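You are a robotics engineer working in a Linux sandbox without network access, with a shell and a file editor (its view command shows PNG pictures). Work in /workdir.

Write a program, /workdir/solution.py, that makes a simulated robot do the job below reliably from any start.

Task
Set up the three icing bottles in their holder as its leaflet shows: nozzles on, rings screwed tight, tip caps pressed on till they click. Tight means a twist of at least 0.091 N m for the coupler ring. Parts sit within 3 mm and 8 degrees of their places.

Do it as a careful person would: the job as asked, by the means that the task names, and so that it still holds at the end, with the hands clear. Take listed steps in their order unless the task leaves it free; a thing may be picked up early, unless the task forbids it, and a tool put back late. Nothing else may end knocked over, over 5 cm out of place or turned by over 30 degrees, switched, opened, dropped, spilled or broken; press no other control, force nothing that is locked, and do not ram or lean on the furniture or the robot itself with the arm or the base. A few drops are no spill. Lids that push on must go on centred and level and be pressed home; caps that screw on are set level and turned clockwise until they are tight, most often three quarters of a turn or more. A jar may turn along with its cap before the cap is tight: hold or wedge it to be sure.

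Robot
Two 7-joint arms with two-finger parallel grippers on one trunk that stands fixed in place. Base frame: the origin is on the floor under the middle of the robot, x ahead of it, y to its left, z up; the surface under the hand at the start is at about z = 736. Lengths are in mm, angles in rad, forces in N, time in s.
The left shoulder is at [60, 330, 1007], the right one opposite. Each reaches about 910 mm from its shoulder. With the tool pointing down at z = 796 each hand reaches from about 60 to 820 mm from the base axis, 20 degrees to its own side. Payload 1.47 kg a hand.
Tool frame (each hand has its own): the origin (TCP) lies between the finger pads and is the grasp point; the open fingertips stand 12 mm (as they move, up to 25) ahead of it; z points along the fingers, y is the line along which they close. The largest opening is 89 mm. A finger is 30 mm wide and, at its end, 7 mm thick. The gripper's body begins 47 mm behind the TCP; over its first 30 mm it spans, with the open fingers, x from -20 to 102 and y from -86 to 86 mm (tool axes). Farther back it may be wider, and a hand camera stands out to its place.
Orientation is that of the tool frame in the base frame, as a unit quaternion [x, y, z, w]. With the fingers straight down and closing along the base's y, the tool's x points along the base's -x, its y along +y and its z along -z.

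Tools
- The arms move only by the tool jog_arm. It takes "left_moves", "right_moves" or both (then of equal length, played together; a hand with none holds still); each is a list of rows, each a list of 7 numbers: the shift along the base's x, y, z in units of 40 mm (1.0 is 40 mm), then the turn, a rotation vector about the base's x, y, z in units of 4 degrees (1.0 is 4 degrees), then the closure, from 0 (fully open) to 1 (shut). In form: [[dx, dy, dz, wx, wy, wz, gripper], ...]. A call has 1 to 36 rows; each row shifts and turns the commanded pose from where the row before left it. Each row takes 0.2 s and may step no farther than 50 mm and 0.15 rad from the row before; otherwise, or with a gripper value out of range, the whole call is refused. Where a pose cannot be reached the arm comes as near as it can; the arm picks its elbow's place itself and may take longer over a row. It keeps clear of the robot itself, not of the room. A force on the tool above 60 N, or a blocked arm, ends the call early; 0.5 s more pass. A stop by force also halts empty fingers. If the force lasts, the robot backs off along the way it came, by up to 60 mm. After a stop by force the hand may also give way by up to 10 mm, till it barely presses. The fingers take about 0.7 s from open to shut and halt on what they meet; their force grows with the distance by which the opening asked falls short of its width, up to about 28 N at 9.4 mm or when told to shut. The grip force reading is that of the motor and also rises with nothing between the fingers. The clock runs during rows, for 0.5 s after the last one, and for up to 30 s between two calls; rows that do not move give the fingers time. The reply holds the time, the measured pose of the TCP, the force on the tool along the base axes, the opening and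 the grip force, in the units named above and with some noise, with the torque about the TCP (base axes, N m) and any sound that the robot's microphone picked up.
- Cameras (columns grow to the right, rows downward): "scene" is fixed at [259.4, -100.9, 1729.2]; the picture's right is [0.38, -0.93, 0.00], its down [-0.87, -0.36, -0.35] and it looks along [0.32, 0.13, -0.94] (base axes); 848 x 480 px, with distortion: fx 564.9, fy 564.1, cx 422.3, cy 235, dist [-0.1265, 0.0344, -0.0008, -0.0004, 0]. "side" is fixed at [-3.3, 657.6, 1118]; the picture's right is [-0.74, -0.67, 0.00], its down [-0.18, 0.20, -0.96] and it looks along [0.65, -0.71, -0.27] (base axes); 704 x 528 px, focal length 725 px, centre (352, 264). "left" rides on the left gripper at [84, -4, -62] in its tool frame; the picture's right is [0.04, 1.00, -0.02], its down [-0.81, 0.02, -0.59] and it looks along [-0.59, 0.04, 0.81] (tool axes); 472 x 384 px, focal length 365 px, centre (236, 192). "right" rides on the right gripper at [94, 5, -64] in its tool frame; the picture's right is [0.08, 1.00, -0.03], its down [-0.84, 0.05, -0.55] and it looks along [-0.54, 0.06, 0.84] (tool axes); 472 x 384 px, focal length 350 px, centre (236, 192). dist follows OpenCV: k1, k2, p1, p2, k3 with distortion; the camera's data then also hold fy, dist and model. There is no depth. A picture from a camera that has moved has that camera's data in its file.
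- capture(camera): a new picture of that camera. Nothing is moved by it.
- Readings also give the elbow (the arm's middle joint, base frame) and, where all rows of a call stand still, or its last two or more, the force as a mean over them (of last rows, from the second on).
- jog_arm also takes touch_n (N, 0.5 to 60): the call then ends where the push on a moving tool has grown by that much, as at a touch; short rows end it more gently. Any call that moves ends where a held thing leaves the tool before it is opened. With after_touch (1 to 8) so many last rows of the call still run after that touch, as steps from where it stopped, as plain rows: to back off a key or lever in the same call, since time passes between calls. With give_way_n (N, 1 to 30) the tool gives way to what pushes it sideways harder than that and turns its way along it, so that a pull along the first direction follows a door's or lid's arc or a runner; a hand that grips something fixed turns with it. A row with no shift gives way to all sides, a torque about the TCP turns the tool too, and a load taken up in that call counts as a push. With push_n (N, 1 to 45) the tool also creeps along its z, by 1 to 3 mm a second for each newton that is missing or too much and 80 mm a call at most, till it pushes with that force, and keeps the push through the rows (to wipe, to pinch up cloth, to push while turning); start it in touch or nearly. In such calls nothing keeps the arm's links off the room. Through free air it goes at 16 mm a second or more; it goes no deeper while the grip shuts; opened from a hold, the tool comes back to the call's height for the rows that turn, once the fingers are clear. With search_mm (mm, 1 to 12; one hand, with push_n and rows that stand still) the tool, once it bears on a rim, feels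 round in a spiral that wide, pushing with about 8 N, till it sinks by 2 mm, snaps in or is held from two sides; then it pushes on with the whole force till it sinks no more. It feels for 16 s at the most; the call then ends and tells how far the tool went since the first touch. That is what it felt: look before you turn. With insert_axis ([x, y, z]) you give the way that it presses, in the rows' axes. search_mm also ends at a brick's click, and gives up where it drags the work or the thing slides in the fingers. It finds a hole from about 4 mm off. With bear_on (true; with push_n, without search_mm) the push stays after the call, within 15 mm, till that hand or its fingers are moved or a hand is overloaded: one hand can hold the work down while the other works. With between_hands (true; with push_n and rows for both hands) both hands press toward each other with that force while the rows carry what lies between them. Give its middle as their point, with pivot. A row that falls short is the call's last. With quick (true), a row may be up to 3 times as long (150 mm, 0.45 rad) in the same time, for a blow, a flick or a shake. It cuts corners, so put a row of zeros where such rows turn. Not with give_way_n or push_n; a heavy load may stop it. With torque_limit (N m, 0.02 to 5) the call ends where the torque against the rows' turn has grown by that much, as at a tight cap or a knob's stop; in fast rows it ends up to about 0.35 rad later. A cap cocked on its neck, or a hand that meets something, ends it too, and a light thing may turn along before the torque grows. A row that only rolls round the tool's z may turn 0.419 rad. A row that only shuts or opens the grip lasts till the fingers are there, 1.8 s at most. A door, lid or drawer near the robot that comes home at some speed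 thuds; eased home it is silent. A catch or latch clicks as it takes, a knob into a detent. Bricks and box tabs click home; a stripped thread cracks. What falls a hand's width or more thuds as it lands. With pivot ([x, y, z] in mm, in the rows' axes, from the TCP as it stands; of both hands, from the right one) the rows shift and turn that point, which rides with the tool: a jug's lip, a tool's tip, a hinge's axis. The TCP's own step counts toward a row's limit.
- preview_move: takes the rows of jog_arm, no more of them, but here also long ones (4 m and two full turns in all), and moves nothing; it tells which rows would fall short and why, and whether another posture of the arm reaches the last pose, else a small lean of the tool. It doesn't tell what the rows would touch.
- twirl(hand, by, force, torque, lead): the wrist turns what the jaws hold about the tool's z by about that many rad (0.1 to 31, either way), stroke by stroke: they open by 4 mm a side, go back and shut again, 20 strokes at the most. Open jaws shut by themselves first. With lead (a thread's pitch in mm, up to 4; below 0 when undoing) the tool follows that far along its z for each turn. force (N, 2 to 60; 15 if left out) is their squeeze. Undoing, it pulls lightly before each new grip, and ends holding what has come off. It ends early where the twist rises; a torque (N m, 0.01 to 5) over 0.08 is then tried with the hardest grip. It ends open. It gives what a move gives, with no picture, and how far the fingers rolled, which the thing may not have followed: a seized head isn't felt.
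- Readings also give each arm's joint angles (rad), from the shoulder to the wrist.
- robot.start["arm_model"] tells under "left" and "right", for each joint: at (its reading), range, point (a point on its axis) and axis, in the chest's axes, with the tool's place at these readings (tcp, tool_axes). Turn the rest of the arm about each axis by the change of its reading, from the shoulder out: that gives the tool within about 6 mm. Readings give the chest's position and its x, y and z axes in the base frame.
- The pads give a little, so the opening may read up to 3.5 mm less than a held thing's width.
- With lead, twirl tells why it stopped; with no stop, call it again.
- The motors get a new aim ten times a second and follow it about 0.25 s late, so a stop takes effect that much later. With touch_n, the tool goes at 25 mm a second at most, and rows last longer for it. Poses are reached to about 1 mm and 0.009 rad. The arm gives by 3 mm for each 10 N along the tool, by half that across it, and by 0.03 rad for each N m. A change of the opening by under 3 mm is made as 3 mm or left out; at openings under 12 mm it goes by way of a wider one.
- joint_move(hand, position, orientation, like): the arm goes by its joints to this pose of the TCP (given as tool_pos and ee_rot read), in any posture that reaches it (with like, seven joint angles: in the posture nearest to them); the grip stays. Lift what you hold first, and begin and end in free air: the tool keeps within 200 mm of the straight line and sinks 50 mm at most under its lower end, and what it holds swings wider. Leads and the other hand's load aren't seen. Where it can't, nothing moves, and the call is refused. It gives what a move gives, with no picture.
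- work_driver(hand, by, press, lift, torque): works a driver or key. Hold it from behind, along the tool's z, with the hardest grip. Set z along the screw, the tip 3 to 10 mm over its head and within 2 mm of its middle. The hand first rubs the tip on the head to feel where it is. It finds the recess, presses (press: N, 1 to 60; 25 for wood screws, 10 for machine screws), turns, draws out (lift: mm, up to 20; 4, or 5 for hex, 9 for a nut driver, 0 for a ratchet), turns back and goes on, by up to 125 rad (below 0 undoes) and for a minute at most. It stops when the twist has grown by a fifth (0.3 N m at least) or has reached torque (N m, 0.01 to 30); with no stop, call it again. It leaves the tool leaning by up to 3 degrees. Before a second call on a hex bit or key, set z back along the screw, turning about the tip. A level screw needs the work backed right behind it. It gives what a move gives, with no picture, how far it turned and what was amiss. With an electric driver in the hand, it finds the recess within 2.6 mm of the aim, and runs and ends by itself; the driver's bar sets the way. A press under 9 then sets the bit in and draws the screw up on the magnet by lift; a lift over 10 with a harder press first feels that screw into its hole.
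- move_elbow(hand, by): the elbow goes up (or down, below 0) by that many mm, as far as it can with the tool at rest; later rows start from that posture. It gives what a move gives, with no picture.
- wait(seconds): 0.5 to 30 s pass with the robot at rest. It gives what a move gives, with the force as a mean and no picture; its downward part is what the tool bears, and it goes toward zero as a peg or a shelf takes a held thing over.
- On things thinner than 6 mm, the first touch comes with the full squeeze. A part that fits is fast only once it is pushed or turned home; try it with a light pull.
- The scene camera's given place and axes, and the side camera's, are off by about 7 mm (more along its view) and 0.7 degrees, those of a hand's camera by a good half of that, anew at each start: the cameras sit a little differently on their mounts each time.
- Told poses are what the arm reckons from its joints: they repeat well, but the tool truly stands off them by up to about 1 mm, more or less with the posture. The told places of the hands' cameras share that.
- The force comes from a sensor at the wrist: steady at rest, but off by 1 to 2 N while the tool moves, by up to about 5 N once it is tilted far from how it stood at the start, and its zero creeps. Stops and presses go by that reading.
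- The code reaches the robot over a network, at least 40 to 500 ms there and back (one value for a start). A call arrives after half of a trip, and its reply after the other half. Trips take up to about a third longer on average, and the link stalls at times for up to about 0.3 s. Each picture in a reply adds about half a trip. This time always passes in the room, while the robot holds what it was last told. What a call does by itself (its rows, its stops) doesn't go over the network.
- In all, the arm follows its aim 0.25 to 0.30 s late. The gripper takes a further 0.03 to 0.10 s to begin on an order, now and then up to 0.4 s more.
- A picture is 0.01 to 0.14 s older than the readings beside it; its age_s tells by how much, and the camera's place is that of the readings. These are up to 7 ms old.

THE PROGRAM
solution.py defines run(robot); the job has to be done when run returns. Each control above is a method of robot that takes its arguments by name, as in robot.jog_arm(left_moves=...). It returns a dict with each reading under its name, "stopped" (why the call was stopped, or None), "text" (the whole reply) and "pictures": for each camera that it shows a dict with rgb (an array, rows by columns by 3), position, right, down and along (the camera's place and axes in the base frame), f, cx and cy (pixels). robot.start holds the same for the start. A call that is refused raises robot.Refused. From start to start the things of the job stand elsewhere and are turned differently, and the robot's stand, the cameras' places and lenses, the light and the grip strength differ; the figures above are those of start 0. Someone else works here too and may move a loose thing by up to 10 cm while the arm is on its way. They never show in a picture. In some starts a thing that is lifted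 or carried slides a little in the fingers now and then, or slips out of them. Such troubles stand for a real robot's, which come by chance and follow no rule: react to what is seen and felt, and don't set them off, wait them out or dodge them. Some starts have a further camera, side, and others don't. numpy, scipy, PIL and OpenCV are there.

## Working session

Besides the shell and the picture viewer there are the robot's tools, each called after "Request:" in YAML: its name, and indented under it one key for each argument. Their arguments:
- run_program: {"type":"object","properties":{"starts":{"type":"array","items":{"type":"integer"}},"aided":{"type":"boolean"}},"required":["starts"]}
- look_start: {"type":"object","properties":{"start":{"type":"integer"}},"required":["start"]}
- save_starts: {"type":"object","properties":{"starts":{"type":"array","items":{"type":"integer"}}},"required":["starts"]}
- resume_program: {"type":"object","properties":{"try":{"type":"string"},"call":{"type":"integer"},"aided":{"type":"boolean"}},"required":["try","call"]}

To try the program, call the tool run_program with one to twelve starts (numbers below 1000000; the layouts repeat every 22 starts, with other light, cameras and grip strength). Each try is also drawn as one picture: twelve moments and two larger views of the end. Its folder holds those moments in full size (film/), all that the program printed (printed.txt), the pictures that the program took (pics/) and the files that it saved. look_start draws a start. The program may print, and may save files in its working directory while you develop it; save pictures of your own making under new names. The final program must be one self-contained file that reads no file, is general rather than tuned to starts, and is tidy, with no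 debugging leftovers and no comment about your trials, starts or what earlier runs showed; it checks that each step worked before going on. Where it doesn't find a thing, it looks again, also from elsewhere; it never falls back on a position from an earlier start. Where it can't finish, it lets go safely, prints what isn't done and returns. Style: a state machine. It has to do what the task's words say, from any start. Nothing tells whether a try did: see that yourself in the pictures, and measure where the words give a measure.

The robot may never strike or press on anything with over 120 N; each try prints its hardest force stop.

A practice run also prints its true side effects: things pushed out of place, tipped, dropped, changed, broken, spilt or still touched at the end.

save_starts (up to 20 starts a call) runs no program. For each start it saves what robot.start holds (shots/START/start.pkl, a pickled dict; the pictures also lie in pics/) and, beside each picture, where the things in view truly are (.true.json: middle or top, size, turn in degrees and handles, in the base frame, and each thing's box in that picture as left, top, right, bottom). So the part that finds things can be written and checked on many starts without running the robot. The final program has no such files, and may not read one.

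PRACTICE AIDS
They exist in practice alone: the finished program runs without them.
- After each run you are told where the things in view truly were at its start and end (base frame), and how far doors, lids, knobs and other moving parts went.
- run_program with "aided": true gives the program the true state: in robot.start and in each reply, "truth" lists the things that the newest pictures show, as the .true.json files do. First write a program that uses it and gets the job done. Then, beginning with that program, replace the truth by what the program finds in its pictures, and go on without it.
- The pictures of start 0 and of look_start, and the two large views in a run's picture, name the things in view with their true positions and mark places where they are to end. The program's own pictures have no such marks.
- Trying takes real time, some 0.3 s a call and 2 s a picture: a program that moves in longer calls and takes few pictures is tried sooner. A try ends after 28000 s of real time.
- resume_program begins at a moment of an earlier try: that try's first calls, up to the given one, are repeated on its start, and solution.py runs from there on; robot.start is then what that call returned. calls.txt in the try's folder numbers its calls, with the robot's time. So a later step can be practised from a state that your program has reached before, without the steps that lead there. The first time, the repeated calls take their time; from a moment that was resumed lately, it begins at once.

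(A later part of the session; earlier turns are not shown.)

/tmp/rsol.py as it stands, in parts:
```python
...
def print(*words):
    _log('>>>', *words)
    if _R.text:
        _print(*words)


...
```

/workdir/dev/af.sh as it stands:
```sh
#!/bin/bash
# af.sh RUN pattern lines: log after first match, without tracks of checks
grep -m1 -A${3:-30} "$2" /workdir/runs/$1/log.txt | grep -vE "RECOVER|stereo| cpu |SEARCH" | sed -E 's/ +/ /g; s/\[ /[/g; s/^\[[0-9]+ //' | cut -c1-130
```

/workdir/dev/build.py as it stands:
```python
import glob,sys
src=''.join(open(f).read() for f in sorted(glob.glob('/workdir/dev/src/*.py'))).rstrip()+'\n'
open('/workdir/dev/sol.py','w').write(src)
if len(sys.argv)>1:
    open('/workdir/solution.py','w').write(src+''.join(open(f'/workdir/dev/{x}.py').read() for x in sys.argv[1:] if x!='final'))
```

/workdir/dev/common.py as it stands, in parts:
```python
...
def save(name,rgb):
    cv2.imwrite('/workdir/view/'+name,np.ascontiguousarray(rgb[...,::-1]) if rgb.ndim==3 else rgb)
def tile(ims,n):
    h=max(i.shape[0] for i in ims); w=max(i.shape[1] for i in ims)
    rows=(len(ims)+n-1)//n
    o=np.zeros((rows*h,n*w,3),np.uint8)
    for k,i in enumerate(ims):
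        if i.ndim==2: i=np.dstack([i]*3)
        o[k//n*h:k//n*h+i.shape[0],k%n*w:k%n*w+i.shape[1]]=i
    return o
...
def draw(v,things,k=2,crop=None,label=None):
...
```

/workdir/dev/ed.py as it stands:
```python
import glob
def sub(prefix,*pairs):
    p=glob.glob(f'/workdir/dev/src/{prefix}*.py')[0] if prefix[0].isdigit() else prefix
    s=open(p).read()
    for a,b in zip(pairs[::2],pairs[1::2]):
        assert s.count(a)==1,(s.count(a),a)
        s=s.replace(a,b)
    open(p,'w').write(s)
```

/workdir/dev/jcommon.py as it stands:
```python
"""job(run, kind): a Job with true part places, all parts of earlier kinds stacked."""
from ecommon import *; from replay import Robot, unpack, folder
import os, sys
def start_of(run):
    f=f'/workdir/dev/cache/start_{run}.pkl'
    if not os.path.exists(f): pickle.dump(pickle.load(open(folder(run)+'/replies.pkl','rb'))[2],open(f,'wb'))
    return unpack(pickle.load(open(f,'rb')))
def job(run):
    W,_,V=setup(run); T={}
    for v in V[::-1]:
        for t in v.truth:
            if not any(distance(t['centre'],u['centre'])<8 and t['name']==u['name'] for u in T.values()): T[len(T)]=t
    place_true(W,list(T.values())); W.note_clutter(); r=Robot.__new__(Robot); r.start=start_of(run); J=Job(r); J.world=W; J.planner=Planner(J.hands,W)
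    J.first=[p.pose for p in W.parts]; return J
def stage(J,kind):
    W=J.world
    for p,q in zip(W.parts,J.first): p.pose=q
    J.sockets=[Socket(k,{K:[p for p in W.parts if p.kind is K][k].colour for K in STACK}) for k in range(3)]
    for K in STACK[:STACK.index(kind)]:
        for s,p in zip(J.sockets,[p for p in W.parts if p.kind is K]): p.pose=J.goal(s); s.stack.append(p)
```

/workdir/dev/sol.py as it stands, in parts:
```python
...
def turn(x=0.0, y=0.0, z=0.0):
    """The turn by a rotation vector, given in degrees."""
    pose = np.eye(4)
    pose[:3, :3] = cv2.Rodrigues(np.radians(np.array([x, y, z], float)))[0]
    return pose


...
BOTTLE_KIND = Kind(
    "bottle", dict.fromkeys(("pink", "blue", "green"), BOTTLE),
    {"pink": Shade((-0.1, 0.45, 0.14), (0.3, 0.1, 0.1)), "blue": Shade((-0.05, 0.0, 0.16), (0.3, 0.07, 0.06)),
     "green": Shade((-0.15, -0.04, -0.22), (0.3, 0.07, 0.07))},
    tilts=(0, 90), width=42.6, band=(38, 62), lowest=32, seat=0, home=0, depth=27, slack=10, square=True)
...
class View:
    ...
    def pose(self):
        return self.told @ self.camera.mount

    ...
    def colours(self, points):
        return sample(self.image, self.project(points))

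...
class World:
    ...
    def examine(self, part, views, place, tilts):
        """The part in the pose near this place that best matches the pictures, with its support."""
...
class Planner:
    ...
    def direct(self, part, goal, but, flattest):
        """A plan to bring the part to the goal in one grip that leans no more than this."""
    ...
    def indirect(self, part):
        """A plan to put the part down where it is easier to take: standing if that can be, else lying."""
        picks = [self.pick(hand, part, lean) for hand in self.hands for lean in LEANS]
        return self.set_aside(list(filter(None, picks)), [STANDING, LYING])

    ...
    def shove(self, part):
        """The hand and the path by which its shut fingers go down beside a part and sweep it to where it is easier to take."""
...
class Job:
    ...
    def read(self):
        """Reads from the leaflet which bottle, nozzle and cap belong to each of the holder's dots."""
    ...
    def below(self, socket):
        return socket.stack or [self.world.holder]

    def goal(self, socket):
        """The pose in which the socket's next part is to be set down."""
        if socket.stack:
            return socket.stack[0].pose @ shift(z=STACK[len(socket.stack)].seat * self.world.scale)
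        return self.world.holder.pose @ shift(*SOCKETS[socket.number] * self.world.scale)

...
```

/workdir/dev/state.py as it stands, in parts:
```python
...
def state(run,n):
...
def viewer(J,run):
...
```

```bash
cd /workdir/dev; python3 - <<'EOF'
import ed
ed.sub('45','def examine(self, part, views, place, tilts):','def examine(self, part, views, place, attitudes):',
'        for tilt in tilts:\n','        for tilt, roll in attitudes:\n',
'turn(z=yaw) @ turn(y=tilt))','turn(z=yaw) @ turn(y=tilt) @ turn(z=roll))',
'part.kind.tilts + ODD_TILTS * thorough)','part.kind.attitudes(thorough))',
'also tries odd tilts','also tries odd attitudes')
ed.sub('25','''
ODD_TILTS = (25, 45, 65, 120, 150, 180)  # for a part that leans on something or stands on its tip
''','','''is wider than the grip

''','''is wider than the grip

    def attitudes(self, odd):
        """The tilts and rolls in which it may rest. In the odd ones it leans on something or stands on its tip."""
        tilts = self.tilts + (25, 45, 65, 120, 150, 180) * odd
        return [(tilt, 0) for tilt in tilts] + list(itertools.product((35, 80), (30, 60))) * (odd and self.square)

''')
EOF
python3 build.py; cat > t29.py <<'EOF'
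from state import *; from sol import *; import time
run='020_start28'; J=state(run,128); V=viewer(J,run); W=J.world
print([s for s in V.shots if 90<s[0]<160])
p=[p for p in W.parts if str(p)=='blue bottle'][0]
for lo,hi in ((92,100),(129,137),(145,153)):
    vs=[V(n) for n,c in V.shots if lo<=n<=hi and c!='scene']; t=[t for t in vs[0].truth if t['name'].startswith('blue icing')][0]; print(t)
    for th in (False,True):
        t0=time.time(); s,f=W.examine(p,vs,np.append(t['centre'][:2],W.table)+[8,5,0],p.kind.attitudes(th)); print(lo,th,round(s,2),f.middle-t['centre'],round(f.tilt),f.pose[2,:3].round(2),round(time.time()-t0))
save('a',tile([draw(v,[f]) for v in vs],3))
EOF
grep -n "def draw" -A8 common.py; grep -n "def tile" common.py; python3 t29.py
```

```text
35:def draw(v,things,k=2,crop=None,label=None):
36-    im=cv2.resize(np.clip(v.image,0,255).astype(np.uint8),None,fx=k,fy=k,interpolation=cv2.INTER_CUBIC)
37-    for t in things:
38-        P,_,_=v.lines(t,[] if t.solid is __import__('sol').FINGER else v.screens)
39-        for q in v.project(P): cv2.circle(im,tuple(np.round((q+.5)*k-.5).astype(int)),0 if k<3 else 1,(255,255,0),-1)
40-    if crop is not None:
41-        c,r=crop; q=np.round(v.project(np.array(c,float))*k).astype(int); r=int(r*k); im=cv2.getRectSubPix(im,(2*r,2*r),(float(q[0])-.5,float(q[1])-.5))
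42-    if label: cv2.putText(im,label,(2,12),0,.45,(255,255,255),1)
43-    return im
12:def tile(ims,n):
end of record
[(97, 'left'), (100, 'left'), (103, 'scene'), (107, 'left'), (110, 'left'), (113, 'left'), (116, 'left'), (119, 'left'), (122, 'left'), (125, 'left'), (128, 'left'), (131, 'left'), (134, 'left'), (137, 'left'), (141, 'left'), (144, 'left'), (147, 'left'), (150, 'left'), (153, 'left'), (157, 'left')]
{'name': 'blue icing bottle', 'centre': [645.0, 243.0, 778.0], 'size': [41.0, 41.0, 99.0], 'yaw': -149.0, 'tilt': 81, 'foot_top_z': [742.0, 814.0]}
92 False 0.4 [0.8 0.9 0. ] 93 [-0.9 -0.4 -0.1] 1
92 True 0.77 [-0.1  0.6  0.6] 82 [-0.7  0.7  0.1] 3
{'name': 'blue icing bottle', 'centre': [645.0, 243.0, 778.0], 'size': [41.0, 41.0, 99.0], 'yaw': -149.0, 'tilt': 81, 'foot_top_z': [742.0, 814.0]}Traceback (most recent call last):
  File "/workdir/dev/t29.py", line 8, in <module>
    t0=time.time(); s,f=W.examine(p,vs,np.append(t['centre'][:2],W.table)+[8,5,0],p.kind.attitudes(th)); print(lo,th,round(s,2),f.middle-t['centre'],round(f.tilt),f.pose[2,:3].round(2),round(time.time()-t0))
                                                                                                                                ^^^^^^^^
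AttributeError: 'NoneType' object has no attribute 'middle'
```

```bash
cd /workdir/dev; sed -i 's/; print(lo,th,round(s,2),f.middle/; f and print(lo,th,round(s,2),f.middle/; s/; print(t)$//' t29.py; sed -i 's/draw(v,\[f\])/draw(v,[f],k=1)/' t29.py; python3 t29.py | tail -6
```

```text
[(97, 'left'), (100, 'left'), (103, 'scene'), (107, 'left'), (110, 'left'), (113, 'left'), (116, 'left'), (119, 'left'), (122, 'left'), (125, 'left'), (128, 'left'), (131, 'left'), (134, 'left'), (137, 'left'), (141, 'left'), (144, 'left'), (147, 'left'), (150, 'left'), (153, 'left'), (157, 'left')]
92 False 0.4 [0.83 0.92 0.  ] 93 [-0.91 -0.4  -0.05] 1
92 True 0.77 [-0.13  0.61  0.64] 82 [-0.71  0.69  0.15] 3
129 True 0.79 [0.54 0.26 0.91] 81 [-0.71  0.69  0.16] 4
145 True 0.8 [0.34 0.15 0.65] 81 [-0.71  0.69  0.15] 3Traceback (most recent call last):
  File "/workdir/dev/t29.py", line 9, in <module>
    save('a',tile([draw(v,[f],k=1) for v in vs],3))
    ~~~~^^^^^^^^^^^^^^^^^^^^^^^^^^^^^^^^^^^^^^^^^^^
  File "/workdir/dev/common.py", line 11, in save
    cv2.imwrite('/workdir/view/'+name,np.ascontiguousarray(rgb[...,::-1]) if rgb.ndim==3 else rgb)
    ~~~~~~~~~~~^^^^^^^^^^^^^^^^^^^^^^^^^^^^^^^^^^^^^^^^^^^^^^^^^^^^^^^^^^^^^^^^^^^^^^^^^^^^^^^^^^^
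cv2.error: OpenCV(4.12.0) /io/opencv/modules/imgcodecs/src/loadsave.cpp:1051: error: (-2:Unspecified error) could not find a writer for the specified extension in function 'imwrite_'
```

View /workdir/view/a.png

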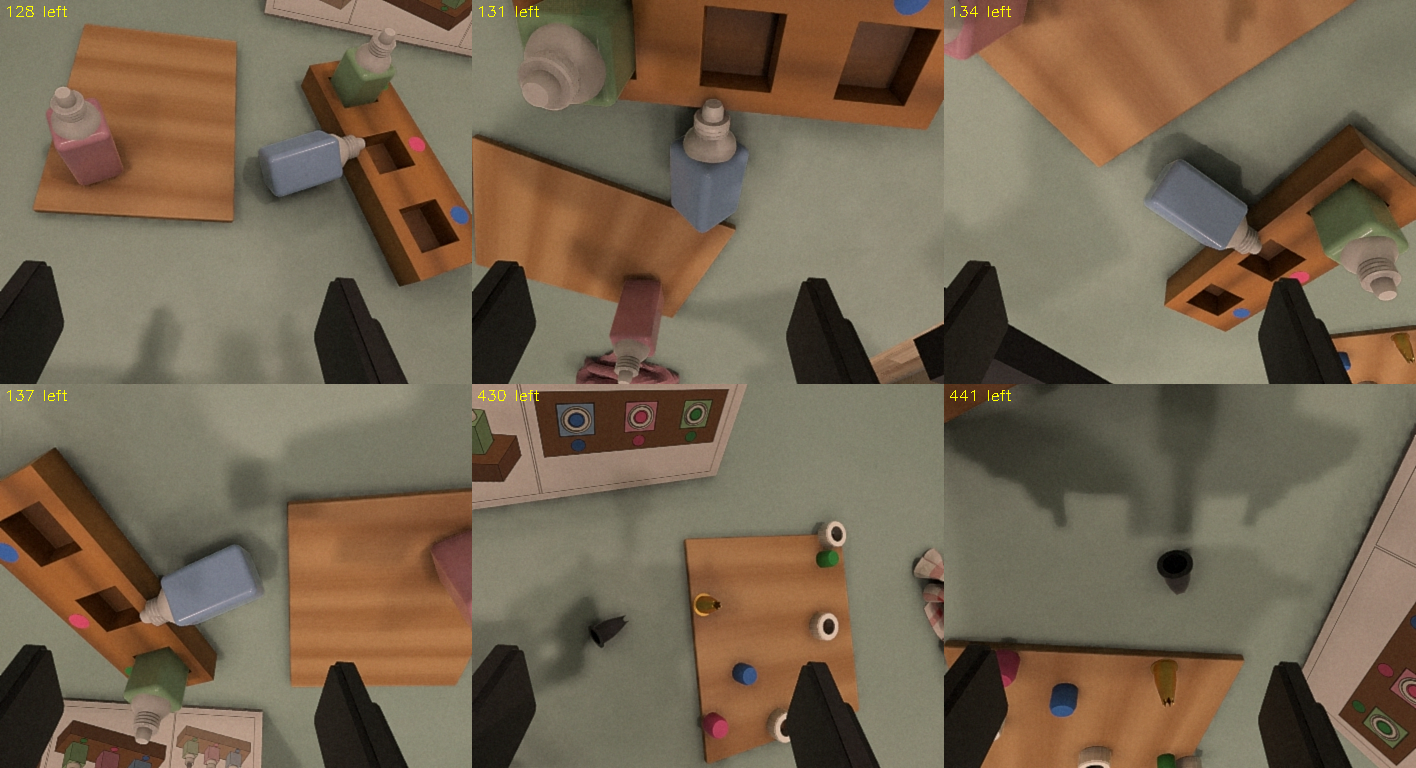

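```bash
cd /workdir/dev; sed -i '$d' t29.py; cat >> t29.py <<'EOF'
p.pose=f.pose; s=[s for s in J.sockets if s.colours[BOTTLE_KIND]=='blue'][0]
print(J.planner.direct(p,J.goal(s),J.below(s),55),J.planner.indirect(p)); h,path=J.planner.shove(p); print(h.side,p.middle,p.axis,[q[:3,3].round() for q in path],path[1][:3,2])
EOF
export OMP_NUM_THREADS=1 OPENBLAS_NUM_THREADS=1; python3 t29.py | tail -2; (timeout 450 python3 t28.py cap 24 30 > /tmp/a.txt 2>&1 &  timeout 450 python3 t28.py bottle 0 9 > /tmp/b.txt 2>&1; wait); cat /tmp/a.txt /tmp/b.txt
```

```text
None None
left [645.34 243.15 778.65] [ 0.37 -0.92  0.15] [array([682., 285., 823.]), array([687., 277., 775.]), array([663., 263., 775.]), array([638., 249., 775.])] [ 0.17 -0.3  -0.94]
24.0 [ 515. -225.] room 57 tilt 90 yaw -155: DIRECT-45 0s
24.1 [ 508. -187.] room 93 tilt 180 yaw 148: -125>112 DIRECT-55 6s
24.2 [ 452. -182.] room 138 tilt 180 yaw 120: -125>112 DIRECT-55 6s
25.0 [ 489. -338.] room 66 tilt 90 yaw 70: DIRECT-35 0s
25.1 [748.  78.] room 25 tilt 180 yaw -30: STUCK 27s
25.2 [ 595. -203.] room 65 tilt 90 yaw -117: DIRECT-35 0s
26.0 [676. -85.] room 73 tilt 90 yaw -178: DIRECT55 1s
26.1 [667. -63.] room 51 tilt 90 yaw -162: DIRECT55 1s
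26.2 [ 729. -322.] room 30 tilt 180 yaw -98: -125>112 DIRECT55 3s
27.0 [ 661. -280.] room 31 tilt 180 yaw -76: -125>112 DIRECT55 4s
27.1 [ 674. -352.] room 126 tilt 90 yaw 65: DIRECT-55 0s
27.2 [ 694. -178.] room 98 tilt 180 yaw 97: -125>112 DIRECT-45 5s
28.0 [ 654. -161.] room 53 tilt 180 yaw 124: -125>112 DIRECT-35 6s
28.1 [ 578. -127.] room 39 tilt 90 yaw 172: nudge[ 532. -114.] nudge[ 486. -102.] DIRECT-35 11s
28.2 [ 597. -205.] room 20 tilt 90 yaw -171: nudge[ 551. -217.] DIRECT-35 3s
29.0 [ 408. -292.] room 122 tilt 90 yaw 67: DIRECT55 0s
29.1 [ 543. -117.] room 64 tilt 180 yaw 116: -125>112 65>32 DIRECT0 32s
29.2 [ 517. -374.] room 41 tilt 90 yaw -139: DIRECT55 0s
0.0 [571. 185.] room 107 tilt 90 yaw -31: 65>0 DIRECT0 3s
0.1 [615. 188.] room 57 tilt 90 yaw -66: nudge[591. 147.] DIRECT-45 8s
0.2 [560. 193.] room 119 tilt 90 yaw 45: DIRECT55 0s
1.0 [589.  13.] room 46 tilt 90 yaw 163: 78>0 DIRECT0 3s
1.1 [608.  35.] room 73 tilt 90 yaw 42: 78>0 DIRECT0 3s
1.2 [649.  41.] room 80 tilt 90 yaw -147: DIRECT-45 0s
2.0 [796. 226.] room 88 tilt 90 yaw -158: DIRECT55 0s
2.1 [700. 311.] room 82 tilt 90 yaw -132: DIRECT55 0s
2.2 [663. 122.] room 53 tilt 90 yaw -139: 78>0 DIRECT0 3s
3.0 [642. 331.] room 85 tilt 90 yaw 1: 78>0 DIRECT12 2s
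3.1 [539. 299.] room 97 tilt 90 yaw -61: DIRECT55 0s
3.2 [503. 294.] room 137 tilt 90 yaw -91: DIRECT55 0s
4.0 [624. 312.] room 58 tilt 90 yaw -172: 95>90 DIRECT55 2s
4.1 [575. 272.] room 72 tilt 90 yaw -25: 65>0 DIRECT12 2s
4.2 [636. 156.] room 90 tilt 90 yaw 166: DIRECT-45 0s
5.0 [613. 539.] room 108 tilt 90 yaw -56: DIRECT-45 0s
5.1 [597. 368.] room 108 tilt 90 yaw -160: 78>0 DIRECT0 2s
5.2 [645. 306.] room 35 tilt 90 yaw -70: -125>90 DIRECT55 2s
6.0 [405. 101.] room 113 tilt 90 yaw 119: DIRECT-35 0s
6.1 [685.  -2.] room 53 tilt 90 yaw 67: -95>90 DIRECT55 3s
6.2 [633. 119.] room 74 tilt 90 yaw -41: -90>90 DIRECT55 2s
7.0 [872. 385.] room 88 tilt 90 yaw 109: nudge[831. 362.] nudge[785. 349.] DIRECT55 2s
7.1 [408. 331.] room 216 tilt 90 yaw -175: -90>90 DIRECT-45 2s
7.2 [845. 380.] room 81 tilt 90 yaw -43: -125>90 DIRECT55 1s
8.0 [851. 327.] room 94 tilt 90 yaw 87: nudge[805. 340.] nudge[781. 381.] nudge[747. 347.] STUCK 22s
8.1 [861. 166.] room 37 tilt 90 yaw -32: 125>90 DIRECT55 1s
8.2 [716. 302.] room 79 tilt 90 yaw 142: DIRECT-35 0s
```

```bash
cd /workdir/dev; cat > asides.py <<'EOF'
import glob,re,sys
for f in sorted(glob.glob(f'/workdir/runs/{sys.argv[1]}/log.txt')):
    L=open(f).read().splitlines(); out=[]
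    for i,l in enumerate(L):
        if 'PUT_ASIDE' in l:
            t=[x for x in L[:i] if 'TAKE' in x][-1].split(); name=' '.join(t[3:5])
            n=[x for x in L[i:] if 'found '+name in x]; ld=[x for x in L[i:i+3] if ' load ' in x]
            out.append(f"{t[4]} {l.split()[1][:-1]} lean {t[7]} {re.findall(r'tilt \d+/(\d+)',ld[0])[0] if ld and 'tilt' in ld[0] else '?'}>{re.findall(r'tilt \d+/(\d+)',n[0])[0] if n else None}")
    if out: print(f.split('/')[3],'; '.join(out))
EOF
python3 asides.py '0[12]*'
```

```text
012_start8 ring #314 lean -45 0>None; ring #316 lean -45 0>None; ring #318 lean -45 0>None; ring #320 lean -45 0>None; ring #322 lean -45 0>None
013_start11 bottle #142 lean 100 90>90; bottle #183 lean 65 0>0; nozzle #282 lean 0 0>0; cap #777 lean 12 1>0
013_start2 cap #355 lean -130 180>180; cap #394 lean -130 180>90
013_start26 cap #345 lean 78 1>90; cap #396 lean -78 0>90
015_start11 bottle #151 lean 100 90>90; bottle #221 lean 65 9>0; nozzle #323 lean 100 102>102
016_start11 bottle #143 lean 100 90>90; bottle #180 lean -90 90>90; nozzle #281 lean 100 102>102; nozzle #319 lean -100 102>102; nozzle #358 lean -100 102>102
016_start18 nozzle #142 lean -108 102>102; nozzle #183 lean 95 102>0
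016_start21 nozzle #149 lean 24 0>0
016_start5 cap #460 lean 65 90>0
017_start12 bottle #124 lean 0 5>0; ring #393 lean 0 0>0; cap #498 lean 12 1>0
017_start16 bottle #121 lean 0 2>0
017_start33 bottle #254 lean 100 90>90; bottle #291 lean 78 90>90; bottle #328 lean 90 90>90; nozzle #429 lean 95 103>0
019_start24 cap #353 lean -130 180>117
019_start33 bottle #111 lean 100 90>90; bottle #150 lean 78 90>0; nozzle #242 lean 95 102>0
020_start22 bottle #178 lean -90 90>90; nozzle #315 lean 90 102>0; cap #732 lean -130 180>116; cap #801 lean 90 116>0
020_start23 nozzle #194 lean 90 102>102; nozzle #233 lean 90 102>0; cap #668 lean 78 90>0
020_start25 bottle #117 lean 90 90>90; nozzle #298 lean 95 102>102; nozzle #337 lean 95 102>0
020_start29 nozzle #400 lean 108 102>103
020_start31 nozzle #268 lean 95 102>102; nozzle #306 lean 95 102>0; ring #589 lean 78 90>0
020_start36 nozzle #205 lean -115 102>103; nozzle #243 lean -100 102>103; nozzle #284 lean 90 102>0
```

```bash
cd /workdir/dev; python3 - <<'EOF'
import ed
ed.sub('25','tilts=(0, 90, 180), width=20.4','tilts=(0, 90, 116, 180), width=20.4','searches: int = 10 ','searches: int = 14 ')
ed.sub('70','socket.setbacks[socket.stage] < 9]','socket.setbacks[socket.stage] < 12]')
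EOF
python3 build.py debug stress; python3 -c "import ast;ast.parse(open('/workdir/solution.py').read())"; df -h /workdir | tail -1
```

```text
/dev/vda        252G  5.4G   76G   7% /
```

Request:
run_program:
  starts: [22,23,28,29,31,34,35,38]
  aided: true

```text
start 22: the program ran to its end; ended at 1421 s after 696 calls; force stops 0; side effects: none; picture: runs/021_start22/film.png
truly, at the start (base frame, mm): bottle holder middle [547.0, -21.0, 753.0], turned -142.0 degrees; pink icing bottle middle [531.0, 194.0, 796.0], turned 135.0 degrees; star nozzle middle [689.0, -184.0, 761.0], turned -117.0 degrees; blue icing bottle middle [712.0, 188.0, 796.0], turned -172.0 degrees; writing nozzle middle [707.0, -290.0, 761.0], turned 79.0 degrees; green icing bottle middle [565.0, 377.0, 788.0], turned -110.0 degrees; leaf nozzle middle [654.0, -229.0, 761.0], turned 161.0 degrees; coupler ring middle [618.0, -188.0, 752.0], turned -77.0 degrees; pink tip cap middle [541.0, -308.0, 754.0], turned 12.0 degrees; coupler ring middle [554.0, -171.0, 752.0], turned -177.0 degrees; blue tip cap middle [530.0, -276.0, 754.0], turned -91.0 degrees; coupler ring middle [632.0, -312.0, 752.0], turned -106.0 degrees; green tip cap middle [553.0, -345.0, 754.0], turned -124.0 degrees; bottle board middle [613.0, 250.0, 740.0], turned -81.0 degrees; nozzle board middle [607.0, -235.0, 740.0], turned -76.0 degrees
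truly, at the end (base frame, mm): bottle holder middle [550.0, -23.0, 753.0], turned -143.0 degrees; pink icing bottle middle [622.0, 21.0, 796.0], turned 127.0 degrees; star nozzle middle [622.0, 21.0, 856.0], turned -128.0 degrees; blue icing bottle middle [554.0, -30.0, 796.0], turned -143.0 degrees; writing nozzle middle [425.0, 75.0, 744.0], turned 138.0 degrees; green icing bottle middle [488.0, -80.0, 796.0], turned -143.0 degrees; leaf nozzle middle [487.0, -80.0, 856.0], turned 174.0 degrees; coupler ring middle [618.0, -188.0, 752.0], turned -77.0 degrees; pink tip cap middle [622.0, 21.0, 867.0], turned 107.0 degrees; coupler ring middle [488.0, -80.0, 836.0], turned 64.0 degrees; blue tip cap middle [530.0, -276.0, 754.0], turned -91.0 degrees; coupler ring middle [622.0, 21.0, 836.0], turned 20.0 degrees; green tip cap middle [487.0, -80.0, 867.0], turned -43.0 degrees; tea towel middle [479.0, -566.0, 756.0], its own corners [[614.0, -557.0, 737.0], [544.0, -506.0, 737.0], [348.0, -615.0, 737.0], [447.0, -580.0, 764.0]], 21% lying open; pink t-shirt middle [483.0, 606.0, 768.0], its own corners (two of the hem, then the upper outer ends) [[562.0, 609.0, 738.0], [490.0, 602.0, 737.0], [435.0, 705.0, 737.0], [536.0, 528.0, 737.0]], the middle of its top edge [399.0, 630.0, 741.0], 20% lying open
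take: dropped the silver nozzle on purpose from 67
take: the right hand has no free way
take: the right hand has no free way
take: the right hand has no free way
take: the right hand has no free way
take: the right hand has no free way
take: the right hand has no free way
take: dropped the white ring on purpose from 62
Not done: the blue bottle has no nozzle.

start 23: the program ran to its end; ended at 986 s after 574 calls; force stops 0; side effects: none; picture: runs/021_start23/film.png
truly, at the start (base frame, mm): bottle holder middle [585.0, -81.0, 762.0], turned 161.0 degrees; pink icing bottle middle [698.0, 172.0, 804.0], turned 174.0 degrees; star nozzle middle [681.0, -423.0, 768.0], turned 115.0 degrees; blue icing bottle middle [748.0, 57.0, 804.0], turned 10.0 degrees; writing nozzle middle [680.0, -520.0, 761.0], turned -19.0 degrees; green icing bottle middle [653.0, 65.0, 804.0], turned -123.0 degrees; leaf nozzle middle [649.0, -410.0, 768.0], turned 111.0 degrees; coupler ring middle [581.0, -364.0, 760.0], turned 128.0 degrees; pink tip cap middle [512.0, -521.0, 761.0], turned 61.0 degrees; coupler ring middle [574.0, -447.0, 760.0], turned -24.0 degrees; blue tip cap middle [523.0, -440.0, 761.0], turned -45.0 degrees; coupler ring middle [556.0, -505.0, 760.0], turned 28.0 degrees; green tip cap middle [535.0, -335.0, 761.0], turned -57.0 degrees; nozzle board middle [585.0, -450.0, 749.0], turned -109.0 degrees; bottle board middle [712.0, 116.0, 749.0], turned -86.0 degrees; tea towel middle [404.0, -707.0, 765.0], its own corners [[537.0, -723.0, 746.0], [479.0, -660.0, 746.0], [265.0, -730.0, 746.0], [369.0, -715.0, 772.0]], 21% lying open
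truly, at the end (base frame, mm): bottle holder middle [584.0, -81.0, 762.0], turned 159.0 degrees; pink icing bottle middle [659.0, -117.0, 804.0], turned 158.0 degrees; star nozzle middle [658.0, -117.0, 863.0], turned 126.0 degrees; blue icing bottle middle [582.0, -88.0, 804.0], turned -22.0 degrees; writing nozzle middle [581.0, -87.0, 863.0], turned 19.0 degrees; green icing bottle middle [504.0, -58.0, 804.0], turned -113.0 degrees; leaf nozzle middle [503.0, -59.0, 863.0], turned 98.0 degrees; coupler ring middle [504.0, -58.0, 843.0], turned 3.0 degrees; pink tip cap middle [658.0, -117.0, 874.0], turned 100.0 degrees; coupler ring middle [659.0, -117.0, 843.0], turned -22.0 degrees; blue tip cap middle [581.0, -87.0, 874.0], turned -26.0 degrees; coupler ring middle [582.0, -88.0, 843.0], turned -54.0 degrees; green tip cap middle [503.0, -59.0, 874.0], turned 158.0 degrees; nozzle board middle [585.0, -450.0, 749.0], turned -109.0 degrees; tea towel middle [404.0, -707.0, 765.0], its own corners [[537.0, -723.0, 746.0], [479.0, -660.0, 746.0], [265.0, -730.0, 746.0], [369.0, -715.0, 772.0]], 21% lying open; pink t-shirt middle [626.0, 444.0, 777.0], its own corners (two of the hem, then the upper outer ends) [[704.0, 432.0, 746.0], [632.0, 439.0, 746.0], [598.0, 550.0, 746.0], [664.0, 357.0, 746.0]], the middle of its top edge [548.0, 483.0, 750.0], 20% lying open
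take: dropped the black nozzle on purpose from 85
take: dropped the white ring on purpose from 87
take: dropped the green cap on purpose from 113
Done: the three bottles stand in the holder with their nozzles, tight rings and clicked caps.

start 28: the program ran to its end; ended at 1420 s after 710 calls; force stops 0; side effects: none; picture: runs/021_start28/film.png
truly, at the start (base frame, mm): bottle holder middle [665.0, 162.0, 762.0], turned 22.0 degrees; blue icing bottle middle [602.0, 320.0, 803.0], turned -101.0 degrees; star nozzle middle [728.0, -70.0, 769.0], turned -69.0 degrees; pink icing bottle middle [625.0, 444.0, 803.0], turned 118.0 degrees; writing nozzle middle [630.0, -214.0, 769.0], turned -149.0 degrees; green icing bottle middle [747.0, 480.0, 803.0], turned 38.0 degrees; leaf nozzle middle [756.0, -88.0, 769.0], turned 14.0 degrees; coupler ring middle [748.0, -244.0, 761.0], turned 10.0 degrees; blue tip cap middle [652.0, -85.0, 762.0], turned -110.0 degrees; coupler ring middle [585.0, -109.0, 761.0], turned 0.0 degrees; pink tip cap middle [622.0, -42.0, 762.0], turned -1.0 degrees; coupler ring middle [657.0, -196.0, 761.0], turned 150.0 degrees; green tip cap middle [725.0, -227.0, 762.0], turned -108.0 degrees; nozzle board middle [667.0, -146.0, 750.0], turned -104.0 degrees; tea towel middle [541.0, -447.0, 766.0], its own corners [[676.0, -437.0, 747.0], [606.0, -386.0, 747.0], [410.0, -496.0, 747.0], [509.0, -461.0, 773.0]], 21% lying open
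truly, at the end (base frame, mm): bottle holder middle [666.0, 162.0, 762.0], turned 22.0 degrees; blue icing bottle middle [590.0, 139.0, 803.0], turned -70.0 degrees; star nozzle middle [589.0, 138.0, 859.0], turned -2.0 degrees; pink icing bottle middle [663.0, 168.0, 803.0], turned -159.0 degrees; writing nozzle middle [587.0, -315.0, 753.0], turned 105.0 degrees; green icing bottle middle [738.0, 198.0, 803.0], turned 22.0 degrees; leaf nozzle middle [737.0, 197.0, 859.0], turned 29.0 degrees; coupler ring middle [748.0, -244.0, 761.0], turned 10.0 degrees; blue tip cap middle [589.0, 138.0, 870.0], turned -97.0 degrees; coupler ring middle [590.0, 139.0, 840.0], turned -95.0 degrees; pink tip cap middle [622.0, -42.0, 762.0], turned -1.0 degrees; coupler ring middle [738.0, 198.0, 840.0], turned 126.0 degrees; green tip cap middle [737.0, 197.0, 870.0], turned 40.0 degrees; tea towel middle [541.0, -447.0, 766.0], its own corners [[676.0, -437.0, 747.0], [606.0, -386.0, 747.0], [410.0, -496.0, 747.0], [509.0, -461.0, 773.0]], 21% lying open
take: dropped the pink bottle on purpose from 50
take: dropped the silver nozzle on purpose from 74
study: the silver nozzle is not where it seemed to be
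study: the silver nozzle is not where it seemed to be
study: the silver nozzle is not where it seemed to be
study: the silver nozzle is not where it seemed to be
study: the silver nozzle is not where it seemed to be
study: the silver nozzle is not where it seemed to be
study: the silver nozzle is not where it seemed to be
study: the silver nozzle is not where it seemed to be
study: the silver nozzle is not where it seemed to be
study: the silver nozzle is not where it seemed to be
study: the silver nozzle is not where it seemed to be
study: the silver nozzle is not where it seemed to be
study: the silver nozzle is not where it seemed to be
take: dropped the white ring on purpose from 65
take: dropped the green cap on purpose from 113
Not done: the pink bottle has no nozzle.

start 29: the program ran to its end; ended at 969 s after 563 calls; force stops 0; side effects: none; picture: runs/021_start29/film.png
truly, at the start (base frame, mm): bottle holder middle [634.0, 88.0, 755.0], turned -88.0 degrees; blue icing bottle middle [701.0, 292.0, 796.0], turned -33.0 degrees; star nozzle middle [764.0, -164.0, 763.0], turned 25.0 degrees; green icing bottle middle [452.0, 325.0, 789.0], turned -18.0 degrees; writing nozzle middle [767.0, -209.0, 763.0], turned 124.0 degrees; pink icing bottle middle [673.0, 464.0, 789.0], turned -33.0 degrees; leaf nozzle middle [799.0, -68.0, 755.0], turned -2.0 degrees; coupler ring middle [706.0, -93.0, 746.0], turned -158.0 degrees; blue tip cap middle [646.0, -100.0, 748.0], turned 92.0 degrees; coupler ring middle [712.0, -213.0, 755.0], turned 168.0 degrees; green tip cap middle [734.0, -277.0, 756.0], turned -98.0 degrees; coupler ring middle [829.0, -265.0, 755.0], turned -166.0 degrees; pink tip cap middle [722.0, -304.0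, 756.0], turned 95.0 degrees; bottle board middle [643.0, 336.0, 743.0], turned -81.0 degrees
truly, at the end (base frame, mm): bottle holder middle [635.0, 88.0, 755.0], turned -90.0 degrees; blue icing bottle middle [641.0, 168.0, 796.0], turned -91.0 degrees; star nozzle middle [641.0, 168.0, 853.0], turned 121.0 degrees; green icing bottle middle [642.0, 88.0, 796.0], turned -2.0 degrees; writing nozzle middle [642.0, 88.0, 853.0], turned 147.0 degrees; pink icing bottle middle [642.0, 8.0, 796.0], turned -180.0 degrees; leaf nozzle middle [642.0, 8.0, 853.0], turned 0.0 degrees; coupler ring middle [642.0, 88.0, 834.0], turned -95.0 degrees; blue tip cap middle [641.0, 168.0, 864.0], turned 150.0 degrees; coupler ring middle [641.0, 168.0, 834.0], turned -104.0 degrees; green tip cap middle [642.0, 88.0, 864.0], turned -93.0 degrees; coupler ring middle [642.0, 8.0, 834.0], turned -59.0 degrees; pink tip cap middle [642.0, 8.0, 864.0], turned 126.0 degrees; pink t-shirt middle [400.0, 615.0, 771.0], its own corners (two of the hem, then the upper outer ends) [[476.0, 637.0, 740.0], [408.0, 613.0, 740.0], [330.0, 700.0, 740.0], [470.0, 552.0, 740.0]], the middle of its top edge [313.0, 619.0, 744.0], 20% lying open
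take: dropped the gold nozzle on purpose from 85
take: dropped the white ring on purpose from 63
take: dropped the blue cap on purpose from 87
Done: the three bottles stand in the holder with their nozzles, tight rings and clicked caps.

start 31: the program ran to its end; ended at 1145 s after 684 calls; force stops 0; side effects: icing green ring on the floor; picture: runs/021_start31/film.png
truly, at the start (base frame, mm): bottle holder middle [716.0, 55.0, 756.0], turned 148.0 degrees; pink icing bottle middle [824.0, 398.0, 792.0], turned -127.0 degrees; star nozzle middle [770.0, -355.0, 754.0], turned -47.0 degrees; green icing bottle middle [638.0, 299.0, 800.0], turned -50.0 degrees; writing nozzle middle [807.0, -254.0, 754.0], turned 23.0 degrees; blue icing bottle middle [847.0, 295.0, 800.0], turned -97.0 degrees; leaf nozzle middle [722.0, -349.0, 754.0], turned 79.0 degrees; coupler ring middle [604.0, -253.0, 754.0], turned 165.0 degrees; pink tip cap middle [769.0, -327.0, 755.0], turned 154.0 degrees; coupler ring middle [691.0, -310.0, 754.0], turned 119.0 degrees; green tip cap middle [733.0, -272.0, 755.0], turned -39.0 degrees; coupler ring middle [607.0, -306.0, 754.0], turned 71.0 degrees; blue tip cap middle [623.0, -207.0, 755.0], turned -144.0 degrees; tea towel middle [521.0, -526.0, 758.0], its own corners [[655.0, -532.0, 738.0], [592.0, -474.0, 738.0], [384.0, -560.0, 738.0], [487.0, -537.0, 765.0]], 21% lying open; nozzle board middle [690.0, -241.0, 742.0], turned -89.0 degrees
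truly, at the end (base frame, mm): bottle holder middle [716.0, 54.0, 756.0], turned 147.0 degrees; pink icing bottle middle [785.0, 1.0, 800.0], turned -124.0 degrees; star nozzle middle [785.0, 1.0, 861.0], turned 47.0 degrees; green icing bottle middle [713.0, 48.0, 800.0], turned -123.0 degrees; writing nozzle middle [712.0, 48.0, 861.0], turned -148.0 degrees; blue icing bottle middle [639.0, 94.0, 800.0], turned -123.0 degrees; leaf nozzle middle [639.0, 94.0, 861.0], turned 176.0 degrees; coupler ring middle [785.0, 1.0, 842.0], turned 52.0 degrees; pink tip cap middle [785.0, 1.0, 873.0], turned -155.0 degrees; coupler ring middle [713.0, 48.0, 841.0], turned -137.0 degrees; green tip cap middle [712.0, 48.0, 873.0], turned -26.0 degrees; coupler ring middle [56.0, -359.0, 5.0], turned -76.0 degrees; blue tip cap middle [623.0, -207.0, 755.0], turned -144.0 degrees; tea towel middle [521.0, -526.0, 758.0], its own corners [[655.0, -532.0, 738.0], [592.0, -474.0, 738.0], [384.0, -560.0, 738.0], [487.0, -537.0, 765.0]], 21% lying open
take: the silver nozzle is not where it was
take: dropped the silver nozzle on purpose from 59
take: dropped the white ring on purpose from 63
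search: the white ring was not found
Not done: the blue bottle has no ring.

start 34: the program ran to its end; ended at 1345 s after 698 calls; force stops 0; side effects: none; picture: runs/021_start34/film.png
truly, at the start (base frame, mm): bottle holder middle [638.0, 25.0, 758.0], turned -163.0 degrees; blue icing bottle middle [784.0, 230.0, 801.0], turned -50.0 degrees; star nozzle middle [700.0, -142.0, 757.0], turned -99.0 degrees; green icing bottle middle [703.0, 355.0, 801.0], turned 171.0 degrees; writing nozzle middle [683.0, -209.0, 765.0], turned -8.0 degrees; pink icing bottle middle [835.0, 328.0, 801.0], turned -155.0 degrees; leaf nozzle middle [563.0, -301.0, 765.0], turned 116.0 degrees; coupler ring middle [566.0, -337.0, 756.0], turned 84.0 degrees; blue tip cap middle [727.0, -362.0, 750.0], turned -51.0 degrees; coupler ring middle [719.0, -240.0, 756.0], turned 173.0 degrees; green tip cap middle [781.0, -174.0, 750.0], turned -160.0 degrees; coupler ring middle [671.0, -278.0, 756.0], turned 75.0 degrees; pink tip cap middle [731.0, -296.0, 758.0], turned 18.0 degrees; nozzle board middle [643.0, -257.0, 745.0], turned -85.0 degrees; bottle board middle [722.0, 296.0, 745.0], turned -111.0 degrees; tea towel middle [478.0, -533.0, 761.0], its own corners [[613.0, -540.0, 742.0], [550.0, -481.0, 742.0], [341.0, -566.0, 742.0], [444.0, -543.0, 768.0]], 21% lying open
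truly, at the end (base frame, mm): bottle holder middle [639.0, 25.0, 758.0], turned -163.0 degrees; blue icing bottle middle [720.0, 42.0, 800.0], turned 17.0 degrees; star nozzle middle [720.0, 42.0, 858.0], turned -134.0 degrees; green icing bottle middle [642.0, 18.0, 800.0], turned -164.0 degrees; writing nozzle middle [642.0, 17.0, 858.0], turned 178.0 degrees; pink icing bottle middle [563.0, -6.0, 800.0], turned 107.0 degrees; leaf nozzle middle [563.0, -6.0, 858.0], turned 145.0 degrees; coupler ring middle [563.0, -6.0, 839.0], turned 9.0 degrees; blue tip cap middle [720.0, 42.0, 870.0], turned -46.0 degrees; coupler ring middle [720.0, 42.0, 839.0], turned 122.0 degrees; green tip cap middle [642.0, 17.0, 870.0], turned -163.0 degrees; coupler ring middle [642.0, 18.0, 839.0], turned 92.0 degrees; pink tip cap middle [563.0, -6.0, 870.0], turned 50.0 degrees; tea towel middle [478.0, -533.0, 761.0], its own corners [[613.0, -540.0, 742.0], [550.0, -481.0, 742.0], [341.0, -566.0, 742.0], [444.0, -543.0, 768.0]], 21% lying open
take: dropped the silver nozzle on purpose from 83
take: the black nozzle is not where it was
take: the silver nozzle is not where it was
study: the silver nozzle is not where it seemed to be
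take: the silver nozzle is not where it was
study: the silver nozzle is not where it seemed to be
take: dropped the white ring on purpose from 57
take: dropped the blue cap on purpose from 59
Done: the three bottles stand in the holder with their nozzles, tight rings and clicked caps.

start 35: the program ran to its end; ended at 941 s after 574 calls; force stops 0; side effects: none; picture: runs/021_start35/film.png
truly, at the start (base frame, mm): bottle holder middle [651.0, -8.0, 767.0], turned -5.0 degrees; pink icing bottle middle [768.0, 308.0, 810.0], turned 123.0 degrees; star nozzle middle [627.0, -172.0, 774.0], turned 48.0 degrees; green icing bottle middle [646.0, 187.0, 810.0], turned 49.0 degrees; writing nozzle middle [754.0, -177.0, 774.0], turned 48.0 degrees; blue icing bottle middle [663.0, 321.0, 810.0], turned -144.0 degrees; leaf nozzle middle [741.0, -347.0, 774.0], turned 118.0 degrees; coupler ring middle [677.0, -203.0, 765.0], turned 34.0 degrees; pink tip cap middle [702.0, -286.0, 767.0], turned -148.0 degrees; coupler ring middle [644.0, -248.0, 765.0], turned 41.0 degrees; green tip cap middle [758.0, -232.0, 767.0], turned 115.0 degrees; coupler ring middle [627.0, -309.0, 765.0], turned -28.0 degrees; blue tip cap middle [598.0, -238.0, 767.0], turned -168.0 degrees; nozzle board middle [657.0, -255.0, 753.0], turned -97.0 degrees; tea towel middle [478.0, -550.0, 769.0], its own corners [[612.0, -560.0, 750.0], [551.0, -500.0, 750.0], [341.0, -580.0, 750.0], [444.0, -560.0, 777.0]], 21% lying open
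truly, at the end (base frame, mm): bottle holder middle [651.0, -8.0, 767.0], turned -5.0 degrees; pink icing bottle middle [568.0, 6.0, 810.0], turned 83.0 degrees; star nozzle middle [568.0, 6.0, 870.0], turned 58.0 degrees; green icing bottle middle [652.0, -1.0, 810.0], turned 173.0 degrees; writing nozzle middle [652.0, -1.0, 870.0], turned 65.0 degrees; blue icing bottle middle [737.0, -8.0, 810.0], turned 173.0 degrees; leaf nozzle middle [736.0, -8.0, 870.0], turned 23.0 degrees; coupler ring middle [737.0, -8.0, 850.0], turned 115.0 degrees; pink tip cap middle [568.0, 6.0, 882.0], turned -116.0 degrees; coupler ring middle [652.0, -1.0, 850.0], turned -173.0 degrees; green tip cap middle [652.0, -1.0, 882.0], turned 145.0 degrees; coupler ring middle [568.0, 6.0, 850.0], turned 48.0 degrees; blue tip cap middle [736.0, -8.0, 882.0], turned 174.0 degrees; tea towel middle [478.0, -550.0, 769.0], its own corners [[612.0, -560.0, 750.0], [551.0, -500.0, 750.0], [341.0, -580.0, 750.0], [444.0, -560.0, 777.0]], 21% lying open
take: dropped the green bottle on purpose from 82
take: dropped the black nozzle on purpose from 104
take: dropped the white ring on purpose from 92
take: dropped the pink cap on purpose from 63
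Done: the three bottles stand in the holder with their nozzles, tight rings and clicked caps.

start 38: the program ran to its end; ended at 1372 s after 686 calls; force stops 18, the hardest at 98 N; side effects: none; picture: runs/021_start38/film.png
truly, at the start (base frame, mm): bottle holder middle [508.0, 15.0, 747.0], turned 156.0 degrees; green icing bottle middle [437.0, 311.0, 781.0], turned -128.0 degrees; star nozzle middle [563.0, -377.0, 754.0], turned -146.0 degrees; blue icing bottle middle [588.0, 230.0, 789.0], turned 34.0 degrees; writing nozzle middle [679.0, -368.0, 754.0], turned 148.0 degrees; pink icing bottle middle [450.0, 186.0, 789.0], turned -23.0 degrees; leaf nozzle middle [545.0, -242.0, 754.0], turned -160.0 degrees; coupler ring middle [694.0, -213.0, 746.0], turned 30.0 degrees; green tip cap middle [535.0, -326.0, 747.0], turned -171.0 degrees; coupler ring middle [648.0, -280.0, 746.0], turned 91.0 degrees; blue tip cap middle [520.0, -187.0, 747.0], turned 61.0 degrees; coupler ring middle [663.0, -334.0, 746.0], turned -14.0 degrees; pink tip cap middle [508.0, -264.0, 747.0], turned -16.0 degrees; bottle board middle [578.0, 222.0, 734.0], turned -105.0 degrees; bottle leaflet middle [839.0, 61.0, 863.0], turned -92.0 degrees; nozzle board middle [601.0, -293.0, 734.0], turned -94.0 degrees
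truly, at the end (base frame, mm): bottle holder middle [508.0, 15.0, 747.0], turned 156.0 degrees; green icing bottle middle [581.0, -24.0, 789.0], turned -114.0 degrees; star nozzle middle [581.0, -24.0, 847.0], turned -109.0 degrees; blue icing bottle middle [506.0, 8.0, 789.0], turned -24.0 degrees; writing nozzle middle [505.0, 9.0, 847.0], turned 68.0 degrees; pink icing bottle middle [431.0, 42.0, 789.0], turned -23.0 degrees; leaf nozzle middle [431.0, 42.0, 847.0], turned -119.0 degrees; coupler ring middle [431.0, 42.0, 827.0], turned -95.0 degrees; green tip cap middle [581.0, -24.0, 858.0], turned 108.0 degrees; coupler ring middle [506.0, 8.0, 827.0], turned 6.0 degrees; blue tip cap middle [505.0, 9.0, 858.0], turned 83.0 degrees; coupler ring middle [581.0, -24.0, 827.0], turned -100.0 degrees; pink tip cap middle [431.0, 42.0, 858.0], turned 25.0 degrees; pink t-shirt middle [436.0, 578.0, 762.0], its own corners (two of the hem, then the upper outer ends) [[515.0, 583.0, 732.0], [443.0, 574.0, 732.0], [387.0, 676.0, 731.0], [491.0, 501.0, 731.0]], the middle of its top edge [352.0, 601.0, 735.0], 20% lying open; tea towel middle [453.0, -594.0, 751.0], its own corners [[587.0, -582.0, 731.0], [517.0, -532.0, 731.0], [322.0, -645.0, 731.0], [421.0, -609.0, 758.0]], 21% lying open; nozzle board middle [601.0, -293.0, 734.0], turned -94.0 degrees
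 passed its limit at 77 N (the readings are from after the stop); the commanded pose is now the measured one
study: stopped (right hand): the force on the tool passed its limit at 98 N (the readings are from after the stop); the commanded pose is now the measured one
study: stopped (right hand): the force on the tool passed its limit at 82 N (the readings are from after the stop); the commanded pose is now the measured one
study: stopped (right hand): the force on the tool passed its limit at 78 N (the readings are from after the stop); the commanded pose is now the measured one
study: stopped (right hand): the force on the tool passed its limit at 89 N (the readings are from after the stop); the commanded pose is now the measured one
study: the right hand fell short of its goal
study: the right hand fell short of its goal
study: stopped (right hand): the force on the tool passed its limit at 62 N (the readings are from after the stop); the commanded pose is now the measured one
study: stopped in row 3 (right hand): the force on the tool passed its limit at 98 N (the readings are from after the stop); the commanded pose is now the measured one
study: stopped (right hand): the force on the tool passed its limit at 60 N (the readings are from after the stop); the commanded pose is now the measured one
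study: stopped in row 3 (right hand): the force on the tool passed its limit at 90 N (the readings are from after the stop); the commanded pose is now the measured one
study: stopped in row 3 (right hand): the force on the tool passed its limit at 68 N (the readings are from after the stop); the commanded pose is now the measured one
study: stopped in row 3 (right hand): the force on the tool passed its limit at 60 N (the readings are from after the stop); the commanded pose is now the measured one
study: stopped (right hand): the force on the tool passed its limit at 60 N (the readings are from after the stop); the commanded pose is now the measured one
search: stopped (right hand): the force on the tool passed its limit at 84 N (the readings are from after the stop); the commanded pose is now the measured one
take: stopped in row 3 (right hand): the force on the tool passed its limit at 60 N (the readings are from after the stop); the commanded pose is now the measured one
take: dropped the white ring on purpose from 46
take: dropped the green cap on purpose from 50
Done: the three bottles stand in the holder with their nozzles, tight rings and clicked caps.
```

```bash
cd /workdir/dev; python3 build.py debug; ./af.sh 021_start38 "on purpose" 22 | cut -c1-120
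```

```text
#171] >>> take: dropped the silver nozzle on purpose from 66
#181] found silver nozzle 0.72 err [-0.2 0.7 0.1] tilt 102/103 doubtful
#181] STUDY
#192] found silver nozzle 0.64 err [0.1 0.4 0.2] tilt 102/103 doubtful
#192] TAKE silver nozzle right lean 125 cost 31 socket 1 stopover
#197] track silver nozzle 0.52 by [0.3 0. -0. -0. -0. 0.3] err [0.4 0.5 0.2] tilt 102/103
#199] track silver nozzle 0.76 by [-0. -0.3 -0.1 -0. -0. 0.1] err [0.4 0.2 0.1] tilt 102/103
#203] PUT_ASIDE
#204] load 0.83 by [-0. -0.1 0. -0. 0. 0. ] err [3.7 0.4 -2.4] tilt 102/98 open 16.8
#208] touch 4 left [0.1 0.2 -49.7] F [-0.2 0. 0.2]
#219] found silver nozzle 0.71 err [0.2 -0.2 0. ] tilt 102/103 doubtful
#219] STUDY
#220] ! joint_move stopped (right hand): the force on the tool passed its limit at 87 N (the readings are from after the
#220] >>> study: stopped (right hand): the force on the tool passed its limit at 87 N (the readings are from after the s
#221] STUDY
#222] ! joint_move stopped (right hand): the force on the tool passed its limit at 68 N (the readings are from after the
#222] >>> study: stopped (right hand): the force on the tool passed its limit at 68 N (the readings are from after the s
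```

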